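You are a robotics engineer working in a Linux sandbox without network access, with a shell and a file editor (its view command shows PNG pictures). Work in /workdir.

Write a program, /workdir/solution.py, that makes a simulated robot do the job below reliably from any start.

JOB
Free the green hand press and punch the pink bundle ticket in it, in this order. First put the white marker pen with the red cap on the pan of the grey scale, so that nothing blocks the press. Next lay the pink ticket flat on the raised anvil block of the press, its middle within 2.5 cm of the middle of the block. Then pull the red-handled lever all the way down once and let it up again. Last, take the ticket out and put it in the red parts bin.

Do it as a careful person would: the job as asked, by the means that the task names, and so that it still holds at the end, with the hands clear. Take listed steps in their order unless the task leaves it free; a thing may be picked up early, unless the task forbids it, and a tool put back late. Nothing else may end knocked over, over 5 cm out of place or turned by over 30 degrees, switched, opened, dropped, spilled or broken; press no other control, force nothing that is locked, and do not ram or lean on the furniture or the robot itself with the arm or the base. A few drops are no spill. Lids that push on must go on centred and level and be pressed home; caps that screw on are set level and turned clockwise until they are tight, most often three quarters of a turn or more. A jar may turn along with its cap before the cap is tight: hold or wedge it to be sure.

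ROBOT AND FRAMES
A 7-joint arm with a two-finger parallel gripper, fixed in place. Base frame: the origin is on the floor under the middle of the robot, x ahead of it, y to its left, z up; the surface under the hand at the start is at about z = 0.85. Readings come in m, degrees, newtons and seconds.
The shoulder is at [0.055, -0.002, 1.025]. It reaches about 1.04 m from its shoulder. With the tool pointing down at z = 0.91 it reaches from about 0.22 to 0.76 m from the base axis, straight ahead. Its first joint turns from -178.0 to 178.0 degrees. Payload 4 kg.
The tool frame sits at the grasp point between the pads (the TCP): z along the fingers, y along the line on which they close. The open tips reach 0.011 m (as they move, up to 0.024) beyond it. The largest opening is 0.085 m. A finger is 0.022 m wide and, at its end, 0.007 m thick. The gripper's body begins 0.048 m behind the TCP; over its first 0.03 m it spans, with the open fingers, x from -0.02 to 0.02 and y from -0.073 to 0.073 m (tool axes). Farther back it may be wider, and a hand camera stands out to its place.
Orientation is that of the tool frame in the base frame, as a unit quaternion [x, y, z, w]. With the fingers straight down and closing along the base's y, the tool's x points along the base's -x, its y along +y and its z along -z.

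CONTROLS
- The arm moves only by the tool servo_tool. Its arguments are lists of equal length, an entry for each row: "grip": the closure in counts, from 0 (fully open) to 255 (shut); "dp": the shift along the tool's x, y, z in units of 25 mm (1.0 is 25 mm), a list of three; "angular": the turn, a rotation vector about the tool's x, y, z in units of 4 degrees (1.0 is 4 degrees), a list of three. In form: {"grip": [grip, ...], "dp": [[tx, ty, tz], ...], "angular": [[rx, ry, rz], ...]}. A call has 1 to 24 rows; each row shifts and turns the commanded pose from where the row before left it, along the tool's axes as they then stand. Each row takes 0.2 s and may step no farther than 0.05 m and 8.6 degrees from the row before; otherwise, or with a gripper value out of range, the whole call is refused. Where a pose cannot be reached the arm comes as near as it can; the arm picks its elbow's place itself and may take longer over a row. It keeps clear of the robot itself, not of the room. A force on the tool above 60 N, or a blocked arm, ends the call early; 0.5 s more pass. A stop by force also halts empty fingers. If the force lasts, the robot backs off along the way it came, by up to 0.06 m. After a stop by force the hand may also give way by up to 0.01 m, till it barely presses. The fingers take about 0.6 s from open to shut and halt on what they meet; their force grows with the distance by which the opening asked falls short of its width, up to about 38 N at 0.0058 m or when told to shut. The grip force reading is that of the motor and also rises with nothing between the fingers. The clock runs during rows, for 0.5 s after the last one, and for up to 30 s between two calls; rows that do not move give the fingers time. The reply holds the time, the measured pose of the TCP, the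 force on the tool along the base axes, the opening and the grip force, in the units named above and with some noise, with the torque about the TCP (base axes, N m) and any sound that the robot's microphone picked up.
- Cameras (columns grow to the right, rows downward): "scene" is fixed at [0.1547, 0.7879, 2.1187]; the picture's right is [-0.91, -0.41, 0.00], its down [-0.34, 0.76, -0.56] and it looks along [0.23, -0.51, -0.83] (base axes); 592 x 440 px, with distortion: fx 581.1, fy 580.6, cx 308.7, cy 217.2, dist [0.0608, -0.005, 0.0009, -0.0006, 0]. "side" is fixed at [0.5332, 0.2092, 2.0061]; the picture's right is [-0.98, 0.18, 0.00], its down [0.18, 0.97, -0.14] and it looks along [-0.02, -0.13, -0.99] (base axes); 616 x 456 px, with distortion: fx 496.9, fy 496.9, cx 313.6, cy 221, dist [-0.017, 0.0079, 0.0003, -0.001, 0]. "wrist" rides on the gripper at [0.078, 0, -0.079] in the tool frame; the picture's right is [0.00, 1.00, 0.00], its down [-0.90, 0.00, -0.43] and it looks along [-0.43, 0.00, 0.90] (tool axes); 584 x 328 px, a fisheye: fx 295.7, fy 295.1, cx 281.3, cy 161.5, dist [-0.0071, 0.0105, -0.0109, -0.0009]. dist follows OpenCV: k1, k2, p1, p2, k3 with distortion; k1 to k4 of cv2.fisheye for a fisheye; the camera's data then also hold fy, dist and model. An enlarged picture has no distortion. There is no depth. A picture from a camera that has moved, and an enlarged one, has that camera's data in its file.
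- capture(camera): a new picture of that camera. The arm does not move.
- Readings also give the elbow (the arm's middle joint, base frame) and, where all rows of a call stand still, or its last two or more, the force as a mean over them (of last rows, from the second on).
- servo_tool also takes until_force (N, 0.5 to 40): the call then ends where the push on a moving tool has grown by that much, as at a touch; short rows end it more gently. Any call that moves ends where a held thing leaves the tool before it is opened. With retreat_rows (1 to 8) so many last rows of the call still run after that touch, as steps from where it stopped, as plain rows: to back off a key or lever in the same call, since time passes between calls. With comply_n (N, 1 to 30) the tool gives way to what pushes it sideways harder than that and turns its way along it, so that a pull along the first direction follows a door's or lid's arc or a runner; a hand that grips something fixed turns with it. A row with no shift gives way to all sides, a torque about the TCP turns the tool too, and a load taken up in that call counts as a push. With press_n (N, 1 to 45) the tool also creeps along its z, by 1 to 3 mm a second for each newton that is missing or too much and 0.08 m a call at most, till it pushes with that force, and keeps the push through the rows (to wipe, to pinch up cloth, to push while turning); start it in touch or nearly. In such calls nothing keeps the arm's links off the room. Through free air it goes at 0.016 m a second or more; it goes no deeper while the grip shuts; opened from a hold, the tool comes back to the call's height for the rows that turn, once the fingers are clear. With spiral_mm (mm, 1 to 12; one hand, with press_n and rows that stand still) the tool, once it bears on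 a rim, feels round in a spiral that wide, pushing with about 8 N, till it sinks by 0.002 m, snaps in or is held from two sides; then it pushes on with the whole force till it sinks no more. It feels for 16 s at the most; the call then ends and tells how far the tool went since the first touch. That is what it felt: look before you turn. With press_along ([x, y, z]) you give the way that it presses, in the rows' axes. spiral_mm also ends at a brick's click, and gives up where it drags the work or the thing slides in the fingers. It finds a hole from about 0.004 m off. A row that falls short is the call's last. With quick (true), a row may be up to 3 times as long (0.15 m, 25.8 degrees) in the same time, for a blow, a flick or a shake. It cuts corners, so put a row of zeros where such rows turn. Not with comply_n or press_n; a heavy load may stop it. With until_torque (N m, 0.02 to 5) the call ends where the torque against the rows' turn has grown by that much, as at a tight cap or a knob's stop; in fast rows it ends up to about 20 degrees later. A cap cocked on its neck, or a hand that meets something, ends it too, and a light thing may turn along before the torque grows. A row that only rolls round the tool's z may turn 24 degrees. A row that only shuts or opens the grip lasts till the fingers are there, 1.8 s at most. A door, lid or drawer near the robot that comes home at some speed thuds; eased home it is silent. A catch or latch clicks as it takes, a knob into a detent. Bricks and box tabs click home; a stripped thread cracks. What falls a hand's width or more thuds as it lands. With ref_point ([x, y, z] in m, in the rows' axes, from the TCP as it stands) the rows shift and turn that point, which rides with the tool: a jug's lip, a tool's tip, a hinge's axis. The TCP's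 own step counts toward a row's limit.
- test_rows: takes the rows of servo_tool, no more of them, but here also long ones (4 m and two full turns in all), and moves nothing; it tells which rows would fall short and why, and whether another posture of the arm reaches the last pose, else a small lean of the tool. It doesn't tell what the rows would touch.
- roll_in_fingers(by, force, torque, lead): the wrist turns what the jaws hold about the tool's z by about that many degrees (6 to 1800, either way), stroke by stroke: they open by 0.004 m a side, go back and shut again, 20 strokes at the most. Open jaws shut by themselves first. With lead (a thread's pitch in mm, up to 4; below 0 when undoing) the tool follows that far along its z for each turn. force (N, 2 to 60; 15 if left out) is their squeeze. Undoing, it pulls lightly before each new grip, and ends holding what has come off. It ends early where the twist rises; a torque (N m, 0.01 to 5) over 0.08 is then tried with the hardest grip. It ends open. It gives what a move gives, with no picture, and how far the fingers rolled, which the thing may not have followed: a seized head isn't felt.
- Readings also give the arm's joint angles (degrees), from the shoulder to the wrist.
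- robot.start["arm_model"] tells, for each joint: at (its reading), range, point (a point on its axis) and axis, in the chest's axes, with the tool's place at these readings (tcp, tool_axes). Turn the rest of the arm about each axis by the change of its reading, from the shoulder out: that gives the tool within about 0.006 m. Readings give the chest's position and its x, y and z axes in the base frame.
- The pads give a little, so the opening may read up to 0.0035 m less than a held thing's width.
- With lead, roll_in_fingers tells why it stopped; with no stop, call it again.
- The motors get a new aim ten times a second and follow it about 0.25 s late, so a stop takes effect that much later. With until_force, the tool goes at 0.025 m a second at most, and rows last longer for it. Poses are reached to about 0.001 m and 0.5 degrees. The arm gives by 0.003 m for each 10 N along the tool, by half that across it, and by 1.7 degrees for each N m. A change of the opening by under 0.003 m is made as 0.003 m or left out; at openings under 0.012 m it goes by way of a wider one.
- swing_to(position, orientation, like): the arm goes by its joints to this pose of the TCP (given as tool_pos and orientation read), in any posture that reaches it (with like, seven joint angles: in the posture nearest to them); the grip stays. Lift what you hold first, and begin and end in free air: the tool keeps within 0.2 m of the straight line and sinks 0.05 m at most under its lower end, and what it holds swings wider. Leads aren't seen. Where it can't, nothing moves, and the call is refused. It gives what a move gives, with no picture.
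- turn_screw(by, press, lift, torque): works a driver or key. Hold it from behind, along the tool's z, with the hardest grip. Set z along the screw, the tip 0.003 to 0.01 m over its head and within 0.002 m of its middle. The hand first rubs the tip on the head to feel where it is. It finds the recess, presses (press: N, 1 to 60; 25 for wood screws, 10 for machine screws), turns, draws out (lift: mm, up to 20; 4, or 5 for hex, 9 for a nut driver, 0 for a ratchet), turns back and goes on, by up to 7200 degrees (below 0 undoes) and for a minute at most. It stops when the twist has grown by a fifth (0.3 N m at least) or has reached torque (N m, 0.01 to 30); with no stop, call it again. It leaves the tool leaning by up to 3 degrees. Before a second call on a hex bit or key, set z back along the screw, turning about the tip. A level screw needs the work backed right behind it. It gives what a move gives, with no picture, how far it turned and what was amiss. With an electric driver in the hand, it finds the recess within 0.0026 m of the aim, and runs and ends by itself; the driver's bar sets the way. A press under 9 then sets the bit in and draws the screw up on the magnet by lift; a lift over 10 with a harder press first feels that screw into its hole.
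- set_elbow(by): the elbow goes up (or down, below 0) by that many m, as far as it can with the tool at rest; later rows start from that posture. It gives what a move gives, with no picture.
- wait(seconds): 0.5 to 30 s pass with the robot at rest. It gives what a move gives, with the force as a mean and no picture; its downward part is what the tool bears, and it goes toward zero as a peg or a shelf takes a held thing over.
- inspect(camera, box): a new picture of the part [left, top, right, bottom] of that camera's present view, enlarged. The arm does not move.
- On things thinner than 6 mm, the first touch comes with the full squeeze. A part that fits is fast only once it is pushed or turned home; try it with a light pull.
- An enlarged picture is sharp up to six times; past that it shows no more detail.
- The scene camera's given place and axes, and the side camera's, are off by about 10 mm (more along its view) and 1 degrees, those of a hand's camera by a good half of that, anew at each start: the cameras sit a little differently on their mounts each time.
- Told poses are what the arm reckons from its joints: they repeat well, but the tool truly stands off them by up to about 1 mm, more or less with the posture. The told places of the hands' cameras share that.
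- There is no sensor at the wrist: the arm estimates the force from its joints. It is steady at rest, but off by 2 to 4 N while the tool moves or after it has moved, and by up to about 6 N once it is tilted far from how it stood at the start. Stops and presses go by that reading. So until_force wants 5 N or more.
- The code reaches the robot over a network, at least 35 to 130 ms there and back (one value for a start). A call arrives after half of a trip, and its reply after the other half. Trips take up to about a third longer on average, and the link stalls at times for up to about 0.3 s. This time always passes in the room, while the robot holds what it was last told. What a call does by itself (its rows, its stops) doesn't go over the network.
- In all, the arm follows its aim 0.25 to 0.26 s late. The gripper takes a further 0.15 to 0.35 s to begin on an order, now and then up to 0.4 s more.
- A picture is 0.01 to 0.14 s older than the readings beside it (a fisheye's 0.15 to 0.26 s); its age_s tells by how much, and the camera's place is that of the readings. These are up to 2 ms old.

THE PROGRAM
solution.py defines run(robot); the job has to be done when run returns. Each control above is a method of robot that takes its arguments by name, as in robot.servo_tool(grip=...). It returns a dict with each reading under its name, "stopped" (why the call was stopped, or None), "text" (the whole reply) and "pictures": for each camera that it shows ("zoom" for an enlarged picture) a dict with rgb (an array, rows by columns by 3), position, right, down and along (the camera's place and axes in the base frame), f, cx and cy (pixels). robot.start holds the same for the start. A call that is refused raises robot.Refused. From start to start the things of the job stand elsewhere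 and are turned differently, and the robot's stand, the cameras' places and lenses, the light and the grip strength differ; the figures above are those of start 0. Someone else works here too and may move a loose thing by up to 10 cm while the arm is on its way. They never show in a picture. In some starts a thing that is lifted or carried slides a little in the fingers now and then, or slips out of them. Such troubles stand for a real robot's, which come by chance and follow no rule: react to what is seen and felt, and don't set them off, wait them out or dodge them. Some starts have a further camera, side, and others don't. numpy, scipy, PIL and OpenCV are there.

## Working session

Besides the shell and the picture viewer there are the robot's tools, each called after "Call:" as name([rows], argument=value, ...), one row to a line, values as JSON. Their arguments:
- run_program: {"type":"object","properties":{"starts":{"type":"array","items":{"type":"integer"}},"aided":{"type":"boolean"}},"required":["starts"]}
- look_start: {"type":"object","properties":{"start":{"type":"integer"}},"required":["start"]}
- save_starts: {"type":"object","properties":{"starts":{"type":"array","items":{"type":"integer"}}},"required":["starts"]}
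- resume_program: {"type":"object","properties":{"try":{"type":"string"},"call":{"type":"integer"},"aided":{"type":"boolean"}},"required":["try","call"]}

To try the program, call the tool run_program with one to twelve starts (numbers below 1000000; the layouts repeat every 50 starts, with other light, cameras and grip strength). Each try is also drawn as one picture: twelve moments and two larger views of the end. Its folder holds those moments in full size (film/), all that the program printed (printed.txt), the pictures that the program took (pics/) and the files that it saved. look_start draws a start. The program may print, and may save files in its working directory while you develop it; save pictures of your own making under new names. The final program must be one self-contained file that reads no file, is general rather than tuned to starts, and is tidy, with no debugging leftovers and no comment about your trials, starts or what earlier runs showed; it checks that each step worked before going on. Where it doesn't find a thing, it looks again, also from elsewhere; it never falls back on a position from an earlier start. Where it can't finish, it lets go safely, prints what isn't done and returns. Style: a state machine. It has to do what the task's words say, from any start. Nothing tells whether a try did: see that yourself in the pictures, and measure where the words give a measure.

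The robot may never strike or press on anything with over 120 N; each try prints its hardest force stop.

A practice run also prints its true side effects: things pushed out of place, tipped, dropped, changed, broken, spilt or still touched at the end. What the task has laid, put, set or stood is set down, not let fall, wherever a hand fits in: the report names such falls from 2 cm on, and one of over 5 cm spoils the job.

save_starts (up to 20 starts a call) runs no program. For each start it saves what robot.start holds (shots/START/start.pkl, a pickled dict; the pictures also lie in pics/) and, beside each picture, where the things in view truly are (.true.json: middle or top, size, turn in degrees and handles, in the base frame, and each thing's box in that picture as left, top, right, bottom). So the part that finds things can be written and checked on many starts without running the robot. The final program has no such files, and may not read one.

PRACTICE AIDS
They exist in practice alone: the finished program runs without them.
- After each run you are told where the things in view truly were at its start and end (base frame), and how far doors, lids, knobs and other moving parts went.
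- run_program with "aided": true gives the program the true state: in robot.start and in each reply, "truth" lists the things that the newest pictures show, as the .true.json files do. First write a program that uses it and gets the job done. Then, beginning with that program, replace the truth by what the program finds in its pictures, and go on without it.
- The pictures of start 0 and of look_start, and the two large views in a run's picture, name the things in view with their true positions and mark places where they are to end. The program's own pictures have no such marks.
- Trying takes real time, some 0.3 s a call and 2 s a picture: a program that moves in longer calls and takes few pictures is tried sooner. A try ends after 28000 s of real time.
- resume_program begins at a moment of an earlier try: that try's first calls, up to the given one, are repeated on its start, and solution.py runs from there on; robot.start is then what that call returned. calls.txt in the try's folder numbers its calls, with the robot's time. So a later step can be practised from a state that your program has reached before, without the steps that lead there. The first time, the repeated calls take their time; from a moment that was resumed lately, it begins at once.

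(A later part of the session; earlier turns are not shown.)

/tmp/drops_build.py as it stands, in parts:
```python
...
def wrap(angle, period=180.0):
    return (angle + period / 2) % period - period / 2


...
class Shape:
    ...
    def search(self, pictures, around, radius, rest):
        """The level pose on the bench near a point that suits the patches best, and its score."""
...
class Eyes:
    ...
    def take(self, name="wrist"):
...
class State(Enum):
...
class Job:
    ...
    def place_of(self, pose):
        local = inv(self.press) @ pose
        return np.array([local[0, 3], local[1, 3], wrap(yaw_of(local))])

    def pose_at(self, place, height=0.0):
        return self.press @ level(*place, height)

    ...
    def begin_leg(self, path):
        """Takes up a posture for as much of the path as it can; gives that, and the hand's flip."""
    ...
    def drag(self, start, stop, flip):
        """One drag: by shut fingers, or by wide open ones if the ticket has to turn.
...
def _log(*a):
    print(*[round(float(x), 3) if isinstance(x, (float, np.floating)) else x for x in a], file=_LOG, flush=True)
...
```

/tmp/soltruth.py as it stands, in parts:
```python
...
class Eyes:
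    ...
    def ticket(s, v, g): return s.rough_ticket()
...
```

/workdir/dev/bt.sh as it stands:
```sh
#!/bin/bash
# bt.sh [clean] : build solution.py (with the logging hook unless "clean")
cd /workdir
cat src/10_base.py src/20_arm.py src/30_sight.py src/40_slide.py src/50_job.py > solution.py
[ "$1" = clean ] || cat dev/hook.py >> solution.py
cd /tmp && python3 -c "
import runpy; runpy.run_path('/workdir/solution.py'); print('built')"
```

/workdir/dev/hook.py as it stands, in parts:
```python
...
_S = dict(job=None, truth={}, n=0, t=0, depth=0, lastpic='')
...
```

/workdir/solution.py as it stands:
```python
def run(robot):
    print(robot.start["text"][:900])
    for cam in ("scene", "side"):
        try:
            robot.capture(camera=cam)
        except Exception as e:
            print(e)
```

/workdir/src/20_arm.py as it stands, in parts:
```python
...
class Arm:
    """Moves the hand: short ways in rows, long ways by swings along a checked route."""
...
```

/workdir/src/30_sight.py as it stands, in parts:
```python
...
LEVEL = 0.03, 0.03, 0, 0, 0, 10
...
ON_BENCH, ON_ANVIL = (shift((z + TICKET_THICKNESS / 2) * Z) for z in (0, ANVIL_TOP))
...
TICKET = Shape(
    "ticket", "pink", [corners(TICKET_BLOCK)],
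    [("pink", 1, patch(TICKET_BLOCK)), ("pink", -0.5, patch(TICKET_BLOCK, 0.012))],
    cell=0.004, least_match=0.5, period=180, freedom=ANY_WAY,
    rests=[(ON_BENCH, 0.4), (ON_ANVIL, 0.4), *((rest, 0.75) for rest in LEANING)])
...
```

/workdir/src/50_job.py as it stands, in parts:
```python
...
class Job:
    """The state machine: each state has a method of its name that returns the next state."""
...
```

Call:
resume_program(try="030_start9", call=246)

```text
start 9: the program ran to its end; ended at 399 s after 2 calls; force stops 0; side effects: ticket is still touched; picture: runs/031_start9/film.png
truly, at the start (base frame, m): marker pen middle [0.573, 0.429, 0.907], turned 1.0 degrees; bench scale pan top [0.444, 0.07, 0.868], turned -90.0 degrees; bundle ticket middle [0.332, 0.325, 0.851], turned 90.0 degrees; snap press anvil top [0.591, 0.43, 0.89], turned -90.0 degrees; snap press lever middle [0.582, 0.43, 1.046], turned to -55.0 degrees (shut -55.0, open 0.0); packed bin middle [0.663, 0.02, 0.912], turned 90.0 degrees; bench scale middle [0.426, 0.07, 0.859], turned -90.0 degrees; sealer arm middle [0.606, -0.236, 0.985], turned to -16.0 degrees (shut -16.0, open 0.0); bench scale tare button middle [0.34, 0.015, 0.869], slid to -0.0 (shut 0.0, open 0.002); zero key middle [0.612, 0.206, 0.897], slid to -0.0 (shut 0.0, open 0.005); poly bag middle [0.399, -0.19, 0.85], its own corners [[0.326, -0.14, 0.85], [0.326, -0.24, 0.851], [0.466, -0.24, 0.85], [0.466, -0.14, 0.85]], 100% lying open; count key middle [0.612, 0.249, 0.897], slid to -0.0 (shut 0.0, open 0.005); tally counter middle [0.606, 0.23, 0.871], turned -90.0 degrees; bag sealer middle [0.606, -0.27, 0.9], turned -90.0 degrees; leather tab middle [0.426, 0.27, 0.852], turned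 -90.0 degrees; poly bag middle [0.399, -0.315, 0.85], its own corners [[0.326, -0.265, 0.85], [0.326, -0.365, 0.851], [0.466, -0.365, 0.85], [0.466, -0.265, 0.85]], 100% lying open
truly, at the end (base frame, m): marker pen middle [0.444, 0.07, 0.878], turned -45.0 degrees; bench scale pan top [0.444, 0.07, 0.868], turned -90.0 degrees; bundle ticket middle [0.399, 0.403, 0.851], turned 143.0 degrees; snap press anvil top [0.591, 0.43, 0.89], turned -90.0 degrees; snap press lever middle [0.582, 0.43, 1.046], turned to -55.0 degrees (shut -55.0, open 0.0); packed bin middle [0.663, 0.02, 0.912], turned 90.0 degrees; leather tab middle [0.429, 0.272, 0.852], turned -94.0 degrees; top left drawer unit drawer middle [0.513, 0.199, 0.729], slid to 0.0 (shut 0.0, open 0.475); count key middle [0.619, 0.249, 0.897], slid to -0.0 (shut 0.0, open 0.005); tally counter middle [0.611, 0.23, 0.871], turned -94.0 degrees; zero key middle [0.616, 0.206, 0.897], slid to -0.0 (shut 0.0, open 0.005); bench scale middle [0.426, 0.07, 0.859], turned -90.0 degrees; second left drawer unit drawer middle [0.513, 0.199, 0.585], slid to 0.0 (shut 0.0, open 0.475); bench scale tare button middle [0.34, 0.015, 0.869], slid to -0.0 (shut 0.0, open 0.002); parts scoop middle [0.786, 0.21, 0.871], turned -90.0 degrees
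truly, parts that move: snap press lever turns from -55 (shut) to 0 (open) degrees: -55 at the start, -55 to 0 on the way, -55 at the end; sealer arm turns from -16 (shut) to 0 (open) degrees: -16 at the start, -16 to -16 on the way, -16 at the end; bench scale tare button slides from 0 (shut) to 2 (open) mm: -0 at the start, -0 to -0 on the way, -0 at the end; zero key slides from 0 (shut) to 5 (open) mm: -0 at the start, -0 to -0 on the way, -0 at the end; count key slides from 0 (shut) to 5 (open) mm: -0 at the start, -0 to -0 on the way, -0 at the end; top left drawer unit drawer slides from 0 (shut) to 475 (open) mm: 0 at the start, 0 to 0 on the way, 0 at the end; second left drawer unit drawer slides from 0 (shut) to 475 (open) mm: 0 at the start, 0 to 0 on the way, 0 at the end; third left drawer unit drawer slides from 0 (shut) to 475 (open) mm: -0 at the start, -0 to -0 on the way, -0 at the end
t: 398.8
tool_pos: [0.3955, 0.4035, 0.8649]
orientation: [-0.45, 0.893, -0.001, 0.001]
wrist_force: [-0.3, 1.9, 2.2]
torque: [-0.37, 0.01, 0.09]
grip_width: 0.0804
finger_force: 0.6
joint angles: [23.8, 49.2, -49.5, 84.2, -140.4, -65.0, -27.0]
elbow: [0.3511, 0.1201, 1.304]
joints allow a turn about the tool's z of: [170.0, -220.0]
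chest position: [-0.0001, -0.0001, 1.0248]
chest axes: [[1.0, 0.0, 0.0], [0.0, 1.0, 0.0], [0.0, 0.0, 1.0]]
stopped in row 7: the force on the tool changed by as much as was asked; the commanded pose now lies on the row's line, as far along as the tool got
```

Call:
resume_program(try="030_start9", call=247)

```text
start 9: the program ran to its end; ended at 400 s after 2 calls; force stops 1, the hardest at 60 N; side effects: none; picture: runs/032_start9/film.png
truly, at the start (base frame, m): marker pen middle [0.573, 0.429, 0.907], turned 1.0 degrees; bench scale pan top [0.444, 0.07, 0.868], turned -90.0 degrees; bundle ticket middle [0.332, 0.325, 0.851], turned 90.0 degrees; snap press anvil top [0.591, 0.43, 0.89], turned -90.0 degrees; snap press lever middle [0.582, 0.43, 1.046], turned to -55.0 degrees (shut -55.0, open 0.0); packed bin middle [0.663, 0.02, 0.912], turned 90.0 degrees; bench scale middle [0.426, 0.07, 0.859], turned -90.0 degrees; sealer arm middle [0.606, -0.236, 0.985], turned to -16.0 degrees (shut -16.0, open 0.0); bench scale tare button middle [0.34, 0.015, 0.869], slid to -0.0 (shut 0.0, open 0.002); zero key middle [0.612, 0.206, 0.897], slid to -0.0 (shut 0.0, open 0.005); poly bag middle [0.399, -0.19, 0.85], its own corners [[0.326, -0.14, 0.85], [0.326, -0.24, 0.851], [0.466, -0.24, 0.85], [0.466, -0.14, 0.85]], 100% lying open; count key middle [0.612, 0.249, 0.897], slid to -0.0 (shut 0.0, open 0.005); tally counter middle [0.606, 0.23, 0.871], turned -90.0 degrees; bag sealer middle [0.606, -0.27, 0.9], turned -90.0 degrees; leather tab middle [0.426, 0.27, 0.852], turned -90.0 degrees; poly bag middle [0.399, -0.315, 0.85], its own corners [[0.326, -0.265, 0.85], [0.326, -0.365, 0.851], [0.466, -0.365, 0.85], [0.466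, -0.265, 0.85]], 100% lying open
truly, at the end (base frame, m): marker pen middle [0.444, 0.07, 0.878], turned -45.0 degrees; bench scale pan top [0.444, 0.07, 0.868], turned -90.0 degrees; bundle ticket middle [0.399, 0.404, 0.851], turned 143.0 degrees; snap press anvil top [0.591, 0.43, 0.89], turned -90.0 degrees; snap press lever middle [0.582, 0.43, 1.046], turned to -55.0 degrees (shut -55.0, open 0.0); packed bin middle [0.663, 0.02, 0.912], turned 90.0 degrees; leather tab middle [0.429, 0.272, 0.852], turned -94.0 degrees; top left drawer unit drawer middle [0.513, 0.199, 0.729], slid to 0.0 (shut 0.0, open 0.475); count key middle [0.619, 0.249, 0.897], slid to -0.0 (shut 0.0, open 0.005); tally counter middle [0.611, 0.23, 0.871], turned -94.0 degrees; zero key middle [0.616, 0.206, 0.897], slid to -0.0 (shut 0.0, open 0.005); bench scale middle [0.426, 0.07, 0.859], turned -90.0 degrees; second left drawer unit drawer middle [0.513, 0.199, 0.585], slid to 0.0 (shut 0.0, open 0.475); bench scale tare button middle [0.34, 0.015, 0.869], slid to -0.0 (shut 0.0, open 0.002); parts scoop middle [0.786, 0.21, 0.871], turned -90.0 degrees
truly, parts that move: snap press lever turns from -55 (shut) to 0 (open) degrees: -55 at the start, -55 to -55 on the way, -55 at the end; sealer arm turns from -16 (shut) to 0 (open) degrees: -16 at the start, -16 to -16 on the way, -16 at the end; bench scale tare button slides from 0 (shut) to 2 (open) mm: -0 at the start, -0 to -0 on the way, -0 at the end; zero key slides from 0 (shut) to 5 (open) mm: -0 at the start, -0 to -0 on the way, -0 at the end; count key slides from 0 (shut) to 5 (open) mm: -0 at the start, -0 to -0 on the way, -0 at the end; top left drawer unit drawer slides from 0 (shut) to 475 (open) mm: 0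 at the start, 0 to 0 on the way, 0 at the end; second left drawer unit drawer slides from 0 (shut) to 475 (open) mm: 0 at the start, 0 to 0 on the way, 0 at the end
t: 400.2
tool_pos: [0.3949, 0.4039, 0.8649]
orientation: [-0.449, 0.894, 0.0, 0.0]
wrist_force: [-0.9, 2.8, 1.2]
torque: [-0.49, -0.14, 0.04]
grip_width: 0.0804
finger_force: 0.4
joint angles: [23.8, 49.2, -49.6, 84.2, -140.6, -65.0, -27.0]
elbow: [0.3521, 0.1201, 1.303]
joints allow a turn about the tool's z of: [170.0, -220.0]
chest position: [-0.0001, -0.0001, 1.0248]
chest axes: [[1.0, 0.0, 0.0], [0.0, 1.0, 0.0], [0.0, 0.0, 1.0]]
stops so far: 1, the hardest at 60 N
stopped in row 5: the force on the tool passed its limit at 60 N (the readings are from after the stop); the commanded pose is now the measured one
```

```bash
cd /workdir && cp /tmp/drops_build.py solution.py; awk '/deliberate drop/{f=1} f' runs/030_start5/log.txt | grep 'drag\|STATE' | awk '{$1="";print}' | sed 's/  */ /g' | cut -c1-70 | awk 'NR%2==1' | head -110
```

```text
 recover call 125 t 248.7
 slide_ticket call 129 t 254.7
 147 [ 84.1 -291. -75. ] -> [ 95. -275.5 -52.5]
 163 [ 89.9 -284. -66.7] -> [ 95. -275.5 -45. ]
 179 [ 93.8 -285. -63.4] -> [ 95. -275.5 -45. ]
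 195 [ 96.3 -285.3 -61.3] -> [ 95. -275.5 -37.5]
 211 [ 96.8 -282.9 -58.8] -> [ 95. -275.5 -37.5]
 227 [ 97. -283.9 -57.2] -> [ 95. -275.5 -37.5]
 243 [ 97.6 -281.4 -55.8] -> [ 95. -275.5 -37.5]
 259 [ 97.3 -279.7 -54.8] -> [ 95. -275.5 -37.5]
 275 [ 97. -281.3 -52.8] -> [ 95. -275.5 -30. ]
 291 [ 97.1 -281.7 -51.5] -> [ 95. -275.5 -30. ]
 307 [ 96. -282. -50.4] -> [ 95. -275.5 -30. ]
 323 [ 96.4 -279.7 -48.5] -> [ 95. -275.5 -30. ]
 339 [ 96.7 -283.4 -48.2] -> [ 95. -275.5 -30. ]
 355 [ 97.8 -280.9 -46.3] -> [ 100. -275.5 -22.5]
 371 [ 99.4 -282.4 -43.9] -> [ 100. -275.5 -22.5]
 387 [ 100.1 -280.9 -42.5] -> [ 100. -275.5 -22.5]
 403 [ 100.9 -280.4 -40.4] -> [ 100. -275.5 -22.5]
 419 [ 100.4 -282.3 -39.3] -> [ 100. -275.5 -22.5]
 437 [ 102.3 -279.6 -37.8] -> [ 100. -275.5 -22.5]
 453 [ 100.2 -277.2 -35.1] -> [ 100. -275.5 -15. ]
 find_ticket call 454 t 667.6
 470 [ 102.1 -283.9 -34.2] -> [ 90. -275.5 -15. ]
 488 [ 100.8 -278.7 -29.3] -> [ 100. -265.5 -7.5]
 504 [ 102. -277.2 -26.2] -> [ 105. -265.5 -7.5]
 520 [ 105.2 -271. -21.9] -> [ 105. -260.5 0. ]
 536 [ 105.8 -270.3 -19.6] -> [ 110. -220.5 0. ]
 552 [ 110.6 -147.9 0.3] -> [ 115. -130.5 -7.5]
 569 [ 117.2 -125.6 -10.2] -> [ 120. -125.5 -22.5]
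 586 [ 115.7 -123.7 -11.3] -> [ 120. -120.5 -22.5]
 602 [ 116.6 -124.3 -11.9] -> [ 125. -110.5 -22.5]
 618 [ 118.9 -123.4 -12. ] -> [ 125. -110.5 -22.5]
 634 [ 120.6 -124. -11.9] -> [ 125. -110.5 -22.5]
 651 [ 116.7 -101.8 -24.1] -> [ 120. -100.5 -45. ]
 667 [115.7 -96.6 -26.6] -> [ 120. -100.5 -45. ]
 683 [117.4 -97.1 -26.8] -> [ 120. -100.5 -45. ]
 700 [116.7 -95. -28.7] -> [115. -95.5 -52.5]
 716 [120.7 -93.2 -30. ] -> [115. -95.5 -52.5]
 732 [116.9 -90.6 -32.2] -> [115. -95.5 -52.5]
 748 [115.3 -90.9 -33. ] -> [115. -95.5 -52.5]
 764 [116.4 -89.9 -34.6] -> [120. -95.5 -52.5]
 780 [117.3 -89.2 -35.2] -> [120. -95.5 -52.5]
 recover call 788 t 1090.3
 slide_ticket call 795 t 1104.1
 816 [117.2 -87.5 -36.6] -> [115. -95.5 -60. ]
 832 [116.5 -87.8 -37.7] -> [115. -95.5 -60. ]
 848 [116.8 -88.6 -38.5] -> [115. -95.5 -60. ]
 864 [116.5 -87.5 -39.7] -> [115. -95.5 -60. ]
 880 [116.1 -87.7 -40.5] -> [110. -95.5 -60. ]
 896 [115. -89.6 -42.2] -> [110. -95.5 -60. ]
 914 [114.7 -92.2 -44.2] -> [110. -95.5 -60. ]
 930 [113.2 -90.6 -45. ] -> [110. -95.5 -60. ]
 946 [112.9 -91.8 -45.8] -> [110. -95.5 -60. ]
 963 [112.8 -89.8 -46.2] -> [110. -95.5 -60. ]
 979 [111.9 -90.3 -46.5] -> [110. -95.5 -60. ]
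 995 [111.4 -90.5 -46.9] -> [110. -95.5 -60. ]
 1011 [112. -90.8 -47.4] -> [110. -95.5 -60. ]
 1027 [112.4 -89. -48.1] -> [110. -95.5 -60. ]
 1043 [110.2 -90.7 -48.6] -> [105. -95.5 -67.5]
 1059 [109.9 -90.6 -49.9] -> [105. -95.5 -67.5]
 1075 [110.5 -91.2 -50.1] -> [105. -95.5 -67.5]
 1091 [110.1 -91.3 -51.1] -> [105. -95.5 -67.5]
 1107 [108.5 -91.6 -51.9] -> [105. -95.5 -67.5]
 1123 [109.3 -91.5 -53.1] -> [105. -95.5 -67.5]
 find_ticket call 1124 t 1523.8
 1143 [109.5 -91.1 -53.4] -> [ 100. -100.5 -67.5]
 1159 [101.7 -97.6 -59.9] -> [ 95. -100.5 -67.5]
 1176 [ 98.1 -98.4 -61.8] -> [ 95. -100.5 -75. ]
 1192 [ 98. -97.3 -62.9] -> [ 95. -100.5 -75. ]
 1208 [ 96.7 -97.8 -63.3] -> [ 95. -100.5 -75. ]
 1224 [ 95.4 -95.6 -65.1] -> [ 95. -95.5 -82.5]
 1240 [ 93.8 -95. -66. ] -> [ 95. -95.5 -82.5]
 1256 [ 95.8 -96. -66.9] -> [ 95. -95.5 -82.5]
 1272 [ 95. -95.1 -67.6] -> [ 95. -95.5 -82.5]
 1288 [ 95.6 -96.1 -68.3] -> [ 95. -95.5 -82.5]
 1304 [ 94.7 -95.5 -69.1] -> [ 95. -95.5 -82.5]
 1320 [ 94.3 -94.9 -69.7] -> [ 95. -95.5 -82.5]
 1336 [ 93.1 -95.1 -70.7] -> [ 90. -100.5 -90. ]
 1352 [ 92.9 -93.2 -71.2] -> [ 90. -100.5 -90. ]
 1368 [ 91.7 -95.1 -72.8] -> [ 85. -100.5 -90. ]
 1385 [ 89.8 -96.1 -75.3] -> [ 80. -100.5 -90. ]
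 1401 [ 81.6 -99.2 -81.9] -> [ 45. -100.5 -90. ]
 1417 [ -2.7 -101.7 -90.3] -> [ -70. -100.5 -90. ]
 1433 [ -73.3 -100.9 -92. ] -> [ -80. -100.5 -105. ]
 1449 [ -77.9 -100. -96.1] -> [ -85. -100.5 -105. ]
 recover call 1457 t 1936.6
 slide_ticket call 1465 t 1951.7
 1487 [ -88.5 -100.8 79.6] -> [-85. -95.5 82.5]
 1503 [-91. -99.7 74. ] -> [-105. -100.5 60. ]
 1519 [-116.5 -95.8 59.4] -> [-155. -65.5 52.5]
 1535 [-192.6 -31.7 53.6] -> [-195. -20.5 30. ]
 1551 [-195.4 -26.2 48.7] -> [-195. -20.5 30. ]
 1567 [-197.4 -24.8 46.5] -> [-195. -20.5 30. ]
 1583 [-197.9 -21.8 43.4] -> [-195. -15.5 22.5]
 1599 [-199. -20. 41.8] -> [-195. -15.5 22.5]
 1615 [-201.7 -18.6 40.2] -> [-195. -15.5 22.5]
 1631 [-201.9 -18.8 39.1] -> [-195. -15.5 22.5]
 1647 [-202.3 -17.3 37.4] -> [-195. -10.5 15. ]
 1663 [-203.2 -15. 35.7] -> [-200. -10.5 15. ]
 1679 [-204.1 -14.1 33.3] -> [-200. -10.5 15. ]
 1695 [-206.3 -12.4 32. ] -> [-200. -5.5 15. ]
 1711 [-207.4 -7.4 28.4] -> [-200. -0.5 7.5]
 1727 [-206.4 -2.8 24.1] -> [-200. 4.5 7.5]
 1743 [-198.5 43.2 2.4] -> [-175. 99.5 0. ]
 bin_ticket call 1753 t 2319.7
 find_pen call 1771 t 2360.2
```

```bash
cd /workdir && awk '/deliberate drop/{f=1} f' runs/030_start0/log.txt | grep 'drag\|STATE' | awk '{$1="";print}' | sed 's/  */ /g' | cut -c1-70 | head -60
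```

```text
 recover call 146 t 274.3
 find_ticket call 147 t 275.7
 slide_ticket call 150 t 279.7
 162 [ 11.1 -294.6 -85.9] -> [ 20. -293.5 -82.5]
 170 [ 20.8 -293.4 -85.3] -> [ 65. -278.5 -75. ]
 178 [ 58.5 -280.6 -73.4] -> [ 90. -258.5 -60. ]
 186 [ 86.1 -264.3 -61. ] -> [ 90. -253.5 -45. ]
 195 [ 91.3 -258.7 -53. ] -> [ 90. -248.5 -30. ]
 203 [ 94.2 -256.1 -44.2] -> [ 90. -248.5 -30. ]
 211 [ 91.5 -252.3 -38.1] -> [ 100. -248.5 -15. ]
 219 [ 96. -251.4 -29.2] -> [ 105. -253.5 -7.5]
 227 [ 104.9 -253.7 -12. ] -> [ 105. -253.5 0. ]
 235 [ 103.9 -253. -6.2] -> [ 120. -243.5 15. ]
 243 [ 114.7 -244.9 10.7] -> [ 115. -203.5 15. ]
 251 [ 115.6 -208.3 14.6] -> [ 100. -128.5 15. ]
 259 [ 104.4 -134.4 15.8] -> [ 95. -128.5 22.5]
 267 [ 97.1 -131. 22.4] -> [ 90. -128.5 30. ]
 275 [ 90. -129.2 28. ] -> [ 80. -128.5 30. ]
 283 [ 81.8 -129.7 29.2] -> [ 80. -128.5 45. ]
 291 [ 81.8 -130.2 36.9] -> [ 80. -128.5 52.5]
 299 [ 77.8 -131.5 44.3] -> [ 80. -128.5 52.5]
 307 [ 81.2 -128. 47.9] -> [ 75. -123.5 52.5]
 315 [ 76. -123.5 53. ] -> [ 75. -118.5 60. ]
 323 [ 74. -120.1 56.7] -> [ 75. -113.5 67.5]
 331 [ 74.9 -121.2 59.8] -> [ 75. -118.5 67.5]
 339 [ 76.6 -118.7 62.7] -> [ 75. -113.5 67.5]
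 347 [ 78. -115.7 65.2] -> [ 75. -113.5 75. ]
 355 [ 74.4 -116.3 68.8] -> [ 70. -103.5 82.5]
 363 [ 73.7 -106.3 79.2] -> [ 55. -98.5 90. ]
 371 [ 57.9 -101.6 90.6] -> [ 10. -98.5 90. ]
 379 [ 13.4 -99.4 90.3] -> [-35. -98.5 90. ]
 387 [-32.3 -98.2 90.3] -> [-60. -98.5 90. ]
 395 [-60.1 -98.2 90.4] -> [ -70. -113.5 82.5]
 403 [ -67.2 -110.8 83.7] -> [ -70. -113.5 67.5]
 411 [ -66.3 -110.6 82.4] -> [ -70. -113.5 67.5]
 419 [ -67.7 -109.7 82.4] -> [ -70. -113.5 67.5]
 427 [ -67.7 -110.6 81. ] -> [ -70. -113.5 67.5]
 435 [ -68.3 -109.6 79.7] -> [ -70. -113.5 67.5]
 443 [ -68.7 -109.1 79.3] -> [ -70. -113.5 67.5]
 451 [ -69.1 -109.1 78.8] -> [ -80. -113.5 60. ]
 459 [ -73.2 -108. 77.5] -> [ -80. -103.5 67.5]
 467 [ -75.9 -104.6 71. ] -> [-105. -98.5 60. ]
 475 [-100.9 -99.9 60.2] -> [-150. -73.5 60. ]
 recover call 475 t 677.8
 find_ticket call 476 t 679.4
 slide_ticket call 483 t 695.3
 495 [-143.7 -71. 60.7] -> [-185. -48.5 60. ]
 503 [-183. -49.1 60.9] -> [-200. -18.5 37.5]
 511 [-197.7 -21. 35.6] -> [-200. -8.5 15. ]
 519 [-200.1 -11.2 19. ] -> [-200. 36.5 0. ]
 527 [-198.9 32.2 -3.1] -> [-175. 101.5 0. ]
 pinch_ticket call 528 t 757.6
 bin_ticket call 539 t 780.9
 find_ticket call 552 t 815.2
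 find_pen call 555 t 819.7
```

```bash
cd /workdir && for r in runs/025_* runs/028_* runs/030_*; do n=$(awk '/STATE lay_ticket/{exit} /   drag/{c++} END{print c+0}' $r/log.txt); t=$(awk '/STATE lay_ticket/{exit} /   drag/{gsub(/[][]/," "); d=$9-$5; if (d>3.5||d<-3.5) c++} END{print c+0}' $r/log.txt); echo -n "$(basename $r):$n/$t "; done; echo; cat dev/drops.py | head -40
```

```text
025_start50:3/0 025_start51:3/0 025_start52:2/0 025_start53:2/0 025_start54:9/6 025_start55:1/0 025_start56:4/0 025_start57:4/2 025_start58:2/0 025_start59:2/0 025_start60:1/0 025_start61:9/5 028_start56:3/0 028_start61:8/5 028_start62:3/0 028_start63:1/0 028_start64:3/0 028_start65:2/0 028_start66:1/0 028_start67:4/0 030_start0:3/0 030_start1:2/0 030_start12:3/0 030_start21:1/0 030_start27:3/0 030_start38:2/0 030_start5:1/0 030_start9:2/0 
# ======== dev: let the ticket go on purpose, to practise the recovery
_bin, _lay = Job.bin_ticket, Job.lay_ticket
def _rng(j):
    if 'rng' not in _S: _S['rng'] = np.random.default_rng(int(np.sum(j.arm.robot.start['pictures']['wrist']['rgb'], dtype=np.int64)))
    return _S['rng']
def _drop_bin(self):
    _S['drops'] = _S.get('drops', 0) + 1
    if _S['drops'] > 2: return _bin(self)
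    r = _rng(self); _S['job'] = self; _S['state'] = 'bin_ticket'; _log('STATE bin_ticket call', _S['n'], 'DROP')
    spot = [(-0.02, -0.19), (-0.15, -0.31), (-0.07, -0.08), (-0.16, -0.17), (-0.08, -0.28)][r.integers(5)] + r.uniform(-0.03, 0.03, 2)
    pitch = r.uniform(20, 70); h = r.uniform(0.11, 0.17)
    routines = [[self.pose_at((*spot, yaw), h) @ turn(Y, pitch) @ inv(self.in_hand)] for yaw in r.uniform(-70, 20, 8)]
    self.begin(routines, self.room(0), self.arm.balls())
    _log('TROUBLE deliberate drop at', spot * 1000, round(h, 2), round(pitch))
    self.arm.grip(0.03); self.arm.load = None
    raise Trouble('deliberate')
def _drop_lay(self):
    _S['lays'] = _S.get('lays', 0) + 1
    if _S['lays'] > 1: return _lay(self)
    r = _rng(self); _S['job'] = self; _S['state'] = 'lay_ticket'; _log('STATE lay_ticket call', _S['n'], 'DROP')
    u = r.uniform(-0.125, -0.04)
    self.begin([[self.pose_at((-0.137, 0.012, 0), 0.07) @ turn(Y, 15) @ inv(self.in_hand)]], self.room(0), WRIST_BALLS)
    back = self.arm.aim
    self.arm.move(self.pose_at((u, 0.012, 0), 0.062) @ turn(Y, 15) @ inv(self.in_hand))
    _log('TROUBLE deliberate drop at', round(u * 1000))
    self.arm.grip(0.02); self.arm.move(shift(self.press[:3, :3] @ (0, 0.04, 0)) @ self.arm.aim); self.arm.load = None; self.way_out = [shift(self.press[:3, :3] @ (0, 0.04, 0.03)) @ back]
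    raise Trouble('deliberate')
Job.bin_ticket, Job.lay_ticket = _drop_bin, _drop_lay
VISITS, TROUBLES = 45, 7
```

```bash
cd /workdir && cat > dev/turns.py <<'EOF'
# ======== dev: how well do turning drags work with different pushes
_follow0 = Arm.follow
def _follow1(s, poses, *a, **k):
    if 'press_n' in k and _S.get('push'): k['press_n'] = _S['push']
    r = _follow0(s, poses, *a, **k)
    if 'press_n' in k: _S['F'] = (s.force, np.array(s.reading['torque']) * 10, s.width * 1000)
    return r
Arm.follow = _follow1
def _turns(self):
    _S['job'] = self; _S['state'] = 'slide_ticket'
    place = self.place_of(self.ticket)
    goal = np.array([-0.21, -0.02, 0.0])
    leg, flip = self.begin_leg(np.linspace(place, goal, 12))
    def see(place):
        picture = self.eyes.take()
        spot, score = TICKET.search([picture], self.ticket[:3, 3], 0.06, ON_BENCH)
        fit = TICKET.fit([picture], spot @ ON_BENCH, LEVEL)
        seen = self.place_of(fit.pose); seen[2] = place[2] + wrap(seen[2] - place[2]); self.ticket = fit.pose
        return seen
    seen = see(place); goal[2] = seen[2]
    self.drag(seen, goal, flip); self.ticket = self.pose_at(goal, 0.001); seen = see(goal)
    for push in (4, 8, 12, 16, 22):
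        out = []
        for sign in (1, -1):
            _S['push'] = push
            stop = seen + (0, 0, 22 * sign)
            self.drag(seen, stop, flip); new = see(stop)
            out.append('%5.1f (%s mm) F %s T %s w %.1f' % (new[2] - seen[2], np.round((new - seen)[:2] * 1000), *_S['F'])); seen = new
        _log('TURN push', push, *out)
    return State.DONE
Job.slide_ticket = _turns
Job.pick_pen = lambda self: State.FIND_TICKET
EOF
dev/bt.sh && cat dev/turns.py >> solution.py
```

```text
built
```

Call:
run_program(starts=[5,0,21,27])

```text
start 5: the program ran to its end; ended at 191 s after 126 calls; force stops 0; side effects: none; picture: runs/033_start5/film.png
truly, at the start (base frame, m): marker pen middle [0.523, 0.329, 0.907], turned 1.0 degrees; bench scale pan top [0.394, -0.03, 0.868], turned -90.0 degrees; bundle ticket middle [0.394, 0.349, 0.851], turned 90.0 degrees; snap press anvil top [0.541, 0.33, 0.89], turned -90.0 degrees; snap press lever middle [0.532, 0.33, 1.046], turned to -55.0 degrees (shut -55.0, open 0.0); packed bin middle [0.65, -0.107, 0.912], turned 89.0 degrees; bench scale middle [0.376, -0.03, 0.859], turned -90.0 degrees; bench scale tare button middle [0.29, -0.085, 0.869], slid to -0.0 (shut 0.0, open 0.002); zero key middle [0.562, 0.106, 0.897], slid to -0.0 (shut 0.0, open 0.005); leather tab middle [0.376, 0.17, 0.852], turned -90.0 degrees; count key middle [0.562, 0.149, 0.897], slid to -0.0 (shut 0.0, open 0.005); tally counter middle [0.556, 0.13, 0.871], turned -90.0 degrees; poly bag middle [0.349, -0.29, 0.85], its own corners [[0.276, -0.24, 0.85], [0.276, -0.34, 0.851], [0.416, -0.34, 0.85], [0.416, -0.24, 0.85]], 100% lying open; sealer arm middle [0.556, -0.336, 0.985], turned to -16.0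 degrees (shut -16.0, open 0.0); top left drawer unit drawer middle [0.463, 0.099, 0.729], slid to 0.0 (shut 0.0, open 0.475)
truly, at the end (base frame, m): marker pen middle [0.523, 0.329, 0.907], turned 1.0 degrees; bench scale pan top [0.394, -0.03, 0.868], turned -90.0 degrees; bundle ticket middle [0.335, 0.314, 0.851], turned 100.0 degrees; snap press anvil top [0.541, 0.33, 0.89], turned -90.0 degrees; snap press lever middle [0.532, 0.33, 1.046], turned to -55.0 degrees (shut -55.0, open 0.0); packed bin middle [0.65, -0.107, 0.912], turned 89.0 degrees; leather tab middle [0.376, 0.17, 0.852], turned -90.0 degrees; count key middle [0.562, 0.149, 0.897], slid to -0.0 (shut 0.0, open 0.005); tally counter middle [0.556, 0.13, 0.871], turned -90.0 degrees; zero key middle [0.562, 0.106, 0.897], slid to -0.0 (shut 0.0, open 0.005); top left drawer unit drawer middle [0.463, 0.099, 0.729], slid to 0.0 (shut 0.0, open 0.475); bench scale middle [0.376, -0.03, 0.859], turned -90.0 degrees; bench scale tare button middle [0.29, -0.085, 0.869], slid to -0.0 (shut 0.0, open 0.002); second left drawer unit drawer middle [0.463, 0.099, 0.585], slid to 0.0 (shut 0.0, open 0.475)
truly, parts that move: snap press lever turns from -55 (shut) to 0 (open) degrees: -55 at the start, -55 to -55 on the way, -55 at the end; bench scale tare button slides from 0 (shut) to 2 (open) mm: -0 at the start, -0 to -0 on the way, -0 at the end; zero key slides from 0 (shut) to 5 (open) mm: -0 at the start, -0 to -0 on the way, -0 at the end; count key slides from 0 (shut) to 5 (open) mm: -0 at the start, -0 to -0 on the way, -0 at the end; sealer arm turns from -16 (shut) to 0 (open) degrees: -16 at the start, -16 to -16 on the way, -16 at the end; top left drawer unit drawer slides from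 0 (shut) to 475 (open) mm: 0 at the start, 0 to 0 on the way, 0 at the end; second left drawer unit drawer slides from 0 (shut) to 475 (open) mm: 0 at the start, 0 to 0 on the way, 0 at the end
Not done: the pen is not on the scale's pan
Not done: the ticket is not punched
Not done: the ticket is not in the bin

start 0: the program ran to its end; ended at 182 s after 120 calls; force stops 0; side effects: none; picture: runs/033_start0/film.png
truly, at the start (base frame, m): marker pen middle [0.573, 0.329, 0.907], turned 1.0 degrees; bench scale pan top [0.444, -0.03, 0.868], turned -90.0 degrees; bundle ticket middle [0.318, 0.396, 0.851], turned 90.0 degrees; snap press anvil top [0.591, 0.33, 0.89], turned -90.0 degrees; snap press lever middle [0.582, 0.33, 1.046], turned to -55.0 degrees (shut -55.0, open 0.0); packed bin middle [0.663, -0.08, 0.912], turned 90.0 degrees; bench scale tare button middle [0.34, -0.085, 0.869], slid to -0.0 (shut 0.0, open 0.002); bench scale middle [0.426, -0.03, 0.859], turned -90.0 degrees; leather tab middle [0.426, 0.17, 0.852], turned -90.0 degrees; zero key middle [0.612, 0.106, 0.897], slid to -0.0 (shut 0.0, open 0.005); poly bag middle [0.399, -0.29, 0.85], its own corners [[0.326, -0.24, 0.85], [0.326, -0.34, 0.851], [0.466, -0.34, 0.85], [0.466, -0.24, 0.85]], 100% lying open; count key middle [0.612, 0.149, 0.897], slid to -0.0 (shut 0.0, open 0.005); tally counter middle [0.606, 0.13, 0.871], turned -90.0 degrees; sealer arm middle [0.606, -0.336, 0.985], turned to -16.0 degrees (shut -16.0, open 0.0)
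truly, at the end (base frame, m): marker pen middle [0.573, 0.329, 0.907], turned 1.0 degrees; bench scale pan top [0.444, -0.03, 0.868], turned -90.0 degrees; bundle ticket middle [0.382, 0.322, 0.851], turned 101.0 degrees; snap press anvil top [0.591, 0.33, 0.89], turned -90.0 degrees; snap press lever middle [0.582, 0.33, 1.046], turned to -55.0 degrees (shut -55.0, open 0.0); packed bin middle [0.663, -0.08, 0.912], turned 90.0 degrees; leather tab middle [0.426, 0.17, 0.852], turned -90.0 degrees; count key middle [0.612, 0.149, 0.897], slid to -0.0 (shut 0.0, open 0.005); tally counter middle [0.606, 0.13, 0.871], turned -90.0 degrees; zero key middle [0.612, 0.106, 0.897], slid to -0.0 (shut 0.0, open 0.005); bench scale middle [0.426, -0.03, 0.859], turned -90.0 degrees; bench scale tare button middle [0.34, -0.085, 0.869], slid to -0.0 (shut 0.0, open 0.002); second left drawer unit drawer middle [0.513, 0.099, 0.585], slid to 0.0 (shut 0.0, open 0.475)
truly, parts that move: snap press lever turns from -55 (shut) to 0 (open) degrees: -55 at the start, -55 to -55 on the way, -55 at the end; bench scale tare button slides from 0 (shut) to 2 (open) mm: -0 at the start, -0 to -0 on the way, -0 at the end; zero key slides from 0 (shut) to 5 (open) mm: -0 at the start, -0 to -0 on the way, -0 at the end; count key slides from 0 (shut) to 5 (open) mm: -0 at the start, -0 to -0 on the way, -0 at the end; sealer arm turns from -16 (shut) to 0 (open) degrees: -16 at the start, -16 to -16 on the way, -16 at the end; second left drawer unit drawer slides from 0 (shut) to 475 (open) mm: 0 at the start, 0 to 0 on the way, 0 at the end
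Not done: the pen is not on the scale's pan
Not done: the ticket is not punched
Not done: the ticket is not in the bin

start 21: the program ran to its end; ended at 185 s after 122 calls; force stops 0; side effects: none; picture: runs/033_start21/film.png
truly, at the start (base frame, m): marker pen middle [0.573, 0.329, 0.907], turned 1.0 degrees; bench scale pan top [0.444, -0.03, 0.868], turned -90.0 degrees; bundle ticket middle [0.39, 0.314, 0.851], turned 90.0 degrees; snap press anvil top [0.591, 0.33, 0.89], turned -90.0 degrees; snap press lever middle [0.582, 0.33, 1.046], turned to -55.0 degrees (shut -55.0, open 0.0); packed bin middle [0.709, -0.113, 0.912], turned 93.0 degrees; bench scale tare button middle [0.34, -0.085, 0.869], slid to -0.0 (shut 0.0, open 0.002); bench scale middle [0.426, -0.03, 0.859], turned -90.0 degrees; leather tab middle [0.426, 0.17, 0.852], turned -90.0 degrees; zero key middle [0.612, 0.106, 0.897], slid to -0.0 (shut 0.0, open 0.005); poly bag middle [0.399, -0.29, 0.85], its own corners [[0.326, -0.24, 0.85], [0.326, -0.34, 0.851], [0.466, -0.34, 0.85], [0.466, -0.24, 0.85]], 100% lying open; count key middle [0.612, 0.149, 0.897], slid to -0.0 (shut 0.0, open 0.005); tally counter middle [0.606, 0.13, 0.871], turned -90.0 degrees; sealer arm middle [0.606, -0.336, 0.985], turned to -16.0 degrees (shut -16.0, open 0.0)
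truly, at the end (base frame, m): marker pen middle [0.573, 0.329, 0.907], turned 1.0 degrees; bench scale pan top [0.444, -0.03, 0.868], turned -90.0 degrees; bundle ticket middle [0.376, 0.315, 0.851], turned 94.0 degrees; snap press anvil top [0.591, 0.33, 0.89], turned -90.0 degrees; snap press lever middle [0.582, 0.33, 1.046], turned to -55.0 degrees (shut -55.0, open 0.0); packed bin middle [0.709, -0.113, 0.912], turned 93.0 degrees; leather tab middle [0.426, 0.17, 0.852], turned -90.0 degrees; count key middle [0.612, 0.149, 0.897], slid to -0.0 (shut 0.0, open 0.005); tally counter middle [0.606, 0.13, 0.871], turned -90.0 degrees; zero key middle [0.612, 0.106, 0.897], slid to -0.0 (shut 0.0, open 0.005); bench scale middle [0.426, -0.03, 0.859], turned -90.0 degrees; bench scale tare button middle [0.34, -0.085, 0.869], slid to -0.0 (shut 0.0, open 0.002)
truly, parts that move: snap press lever turns from -55 (shut) to 0 (open) degrees: -55 at the start, -55 to -55 on the way, -55 at the end; bench scale tare button slides from 0 (shut) to 2 (open) mm: -0 at the start, -0 to -0 on the way, -0 at the end; zero key slides from 0 (shut) to 5 (open) mm: -0 at the start, -0 to -0 on the way, -0 at the end; count key slides from 0 (shut) to 5 (open) mm: -0 at the start, -0 to -0 on the way, -0 at the end; sealer arm turns from -16 (shut) to 0 (open) degrees: -16 at the start, -16 to -16 on the way, -16 at the end
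Not done: the pen is not on the scale's pan
Not done: the ticket is not punched
Not done: the ticket is not in the bin

start 27: the program ran to its end; ended at 176 s after 116 calls; force stops 0; side effects: none; picture: runs/033_start27/film.png
truly, at the start (base frame, m): marker pen middle [0.709, -0.102, 0.907], turned -44.0 degrees; bench scale pan top [0.363, -0.264, 0.868], turned -135.0 degrees; bundle ticket middle [0.417, -0.059, 0.851], turned 45.0 degrees; snap press anvil top [0.722, -0.114, 0.89], turned -135.0 degrees; snap press lever middle [0.716, -0.108, 1.046], turned to -55.0 degrees (shut -55.0, open 0.0); packed bin middle [0.482, -0.455, 0.912], turned 45.0 degrees; leather tab middle [0.492, -0.11, 0.852], turned -135.0 degrees; count key middle [0.609, -0.257, 0.897], slid to -0.0 (shut 0.0, open 0.005); tally counter middle [0.591, -0.266, 0.871], turned -135.0 degrees; zero key middle [0.578, -0.287, 0.897], slid to -0.0 (shut 0.0, open 0.005)
truly, at the end (base frame, m): marker pen middle [0.709, -0.102, 0.907], turned -44.0 degrees; bench scale pan top [0.363, -0.264, 0.868], turned -135.0 degrees; bundle ticket middle [0.537, 0.081, 0.851], turned 47.0 degrees; snap press anvil top [0.722, -0.114, 0.89], turned -135.0 degrees; snap press lever middle [0.716, -0.108, 1.046], turned to -55.0 degrees (shut -55.0, open 0.0); packed bin middle [0.482, -0.455, 0.912], turned 45.0 degrees; leather tab middle [0.492, -0.11, 0.852], turned -135.0 degrees; count key middle [0.609, -0.257, 0.897], slid to -0.0 (shut 0.0, open 0.005); tally counter middle [0.591, -0.266, 0.871], turned -135.0 degrees; zero key middle [0.578, -0.287, 0.897], slid to -0.0 (shut 0.0, open 0.005); bench scale middle [0.351, -0.252, 0.859], turned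 -135.0 degrees; bench scale tare button middle [0.251, -0.23, 0.869], slid to -0.0 (shut 0.0, open 0.002)
truly, parts that move: snap press lever turns from -55 (shut) to 0 (open) degrees: -55 at the start, -55 to -55 on the way, -55 at the end; count key slides from 0 (shut) to 5 (open) mm: -0 at the start, -0 to -0 on the way, -0 at the end; zero key slides from 0 (shut) to 5 (open) mm: -0 at the start, -0 to -0 on the way, -0 at the end; bench scale tare button slides from 0 (shut) to 2 (open) mm: -0 at the start, -0 to -0 on the way, -0 at the end; sealer arm turns from -16 (shut) to 0 (open) degrees: -16 at the start, -16 to -16 on the way, -16 at the end; second left drawer unit drawer slides from 0 (shut) to 475 (open) mm: 0 at the start, 0 to 0 on the way, 0 at the end
Not done: the pen is not on the scale's pan
Not done: the ticket is not punched
Not done: the ticket is not in the bin
```

```bash
cd /workdir && for s in 5 0 21 27; do echo == $s; grep 'TURN\|passed its' runs/033_start$s/log.txt | cut -c1-220; done
```

```text
== 5
TURN push 4  11.7 ([2. 0.] mm) F [-1.   0.8  4.1] T [-2.  -2.5  1.2] w 80.9 -10.7 ([-2.  2.] mm) F [-1.2  0.5  4.4] T [-2.  -3.2  2.3] w 80.9
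TURN push 8  13.4 ([-0. -1.] mm) F [-1.9  0.9  8.3] T [-1.3 -4.1 -0.8] w 81.5  -6.4 ([0. 1.] mm) F [-1.2 -1.3  6.3] T [-2.3 -4.3  1.6] w 81.2
TURN push 12   5.4 ([-2. -1.] mm) F [-1.   3.1 11.6] T [ 0.3 -2.3 -1.5] w 82.5  -3.0 ([1. 2.] mm) F [-1.4  1.4 10.9] T [-2.9 -1.6  1.4] w 82.5
TURN push 16   2.7 ([-1. -1.] mm) F [-1.   2.5 16.3] T [-1.5 -3.5 -0.5] w 84.0  -1.0 ([2. 1.] mm) F [-3.2  0.  13.7] T [-1.  -4.8  3.1] w 84.0
TURN push 22   0.7 ([-2. -1.] mm) F [ 0.2  3.3 17.1] T [-2.4 -2.3 -0.1] w 85.6  -0.5 ([2. 1.] mm) F [-1.9  1.1 13.6] T [ 0.3 -2.1  2.3] w 85.6
== 0
TURN push 4   9.5 ([2. 0.] mm) F [1.9 1.1 5.7] T [-2.   1.2 -0.9] w 80.6 -10.7 ([-3.  1.] mm) F [ 2.5 -0.7  3.3] T [-1.3  2.9  0.1] w 80.2
TURN push 8  13.8 ([2. 0.] mm) F [ 0.3 -0.7  7.7] T [-2.1 -0.4 -1. ] w 80.9 -10.0 ([-4.  3.] mm) F [ 2.1 -1.7  8.5] T [0.1 0.7 1.1] w 80.9
TURN push 12  10.9 ([2. 1.] mm) F [ 1.3  1.1 11.6] T [ 0.   0.4 -3.3] w 81.7  -5.8 ([1. 2.] mm) F [ 1.4  0.1 11.7] T [-0.7  1.   2.1] w 82.1
TURN push 16   5.8 ([-0. -1.] mm) F [ 2.2  1.  13.5] T [ 1.3  1.2 -3.1] w 81.7  -3.8 ([-1.  2.] mm) F [ 2.4 -1.7 14.8] T [-1.5  3.3  2.3] w 82.1
TURN push 22   1.8 ([-1. -2.] mm) F [ 1.3 -0.9 19.2] T [ 1.3  1.8 -2.2] w 83.2  -0.9 ([0. 3.] mm) F [ 2.  -0.7 18.9] T [2.  1.6 1.1] w 83.2
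== 21
TURN push 4   8.3 ([ 1. -1.] mm) F [-2.  -1.1  2.9] T [ 1.9 -3.7 -0.3] w 80.8  -9.3 ([-1.  1.] mm) F [-1.5 -0.8  3.3] T [-0.8 -2.7  0.6] w 80.8
TURN push 8  11.8 ([-1. -1.] mm) F [-0.5  1.1  7.3] T [-1.  -2.  -1.3] w 80.5 -11.7 ([-2.  1.] mm) F [-1.1 -1.   8.4] T [ 0.4 -1.8  1. ] w 80.5
TURN push 12  11.7 ([0. 0.] mm) F [-1.5 -0.1 11.9] T [ 1.4 -3.3 -2.7] w 81.2  -8.7 ([-3.  1.] mm) F [-1.9 -3.6 12. ] T [ 1.2 -2.3  1.7] w 81.2
TURN push 16   4.9 ([0. 1.] mm) F [-1.1  0.  14.8] T [ 2.2 -2.8 -1.7] w 82.3  -4.0 ([-1.  1.] mm) F [-1.  -2.3 14. ] T [-1.7 -2.   1.8] w 82.9
TURN push 22   2.1 ([0. 0.] mm) F [-0.2  0.8 17.9] T [ 0.5 -1.7 -2. ] w 84.0  -1.4 ([-0.  1.] mm) F [-0.5 -0.6 18.6] T [0.4 0.  0.9] w 83.6
== 27
TURN push 4  12.4 ([ 1. -1.] mm) F [ 0.8 -0.5  4.3] T [ 1.3  1.6 -0.1] w 79.9 -14.2 ([-3.  1.] mm) F [ 0.5 -0.1  5.3] T [-0.5  0.5  0.1] w 80.4
TURN push 8  14.5 ([1. 0.] mm) F [-0.7  0.9  7. ] T [ 0.6 -1.5 -2.1] w 80.8 -17.1 ([-1.  0.] mm) F [ 1.  -0.3  6.2] T [-2.1  0.5  1.5] w 80.8
TURN push 12   8.1 ([-1.  0.] mm) F [ 2.6 -0.3 12.1] T [ 5.1  0.  -1.2] w 81.6 -13.2 ([2. 1.] mm) F [-1.1  0.5 12.9] T [-4.2 -0.8  3. ] w 82.0
TURN push 16   4.0 ([-1. -0.] mm) F [ 1.9  1.9 16.5] T [ 1.8  0.2 -3. ] w 82.5  -4.2 ([1. 3.] mm) F [ 0.7 -0.3 14.3] T [0.2 0.9 0. ] w 82.0
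TURN push 22   1.4 ([-1. -2.] mm) F [ 1.1  3.1 18.2] T [-0.8 -1.8 -0.8] w 84.0  -1.5 ([0. 3.] mm) F [ 0.7  0.3 17.2] T [ 0.2 -0.4  1.7] w 82.7
```

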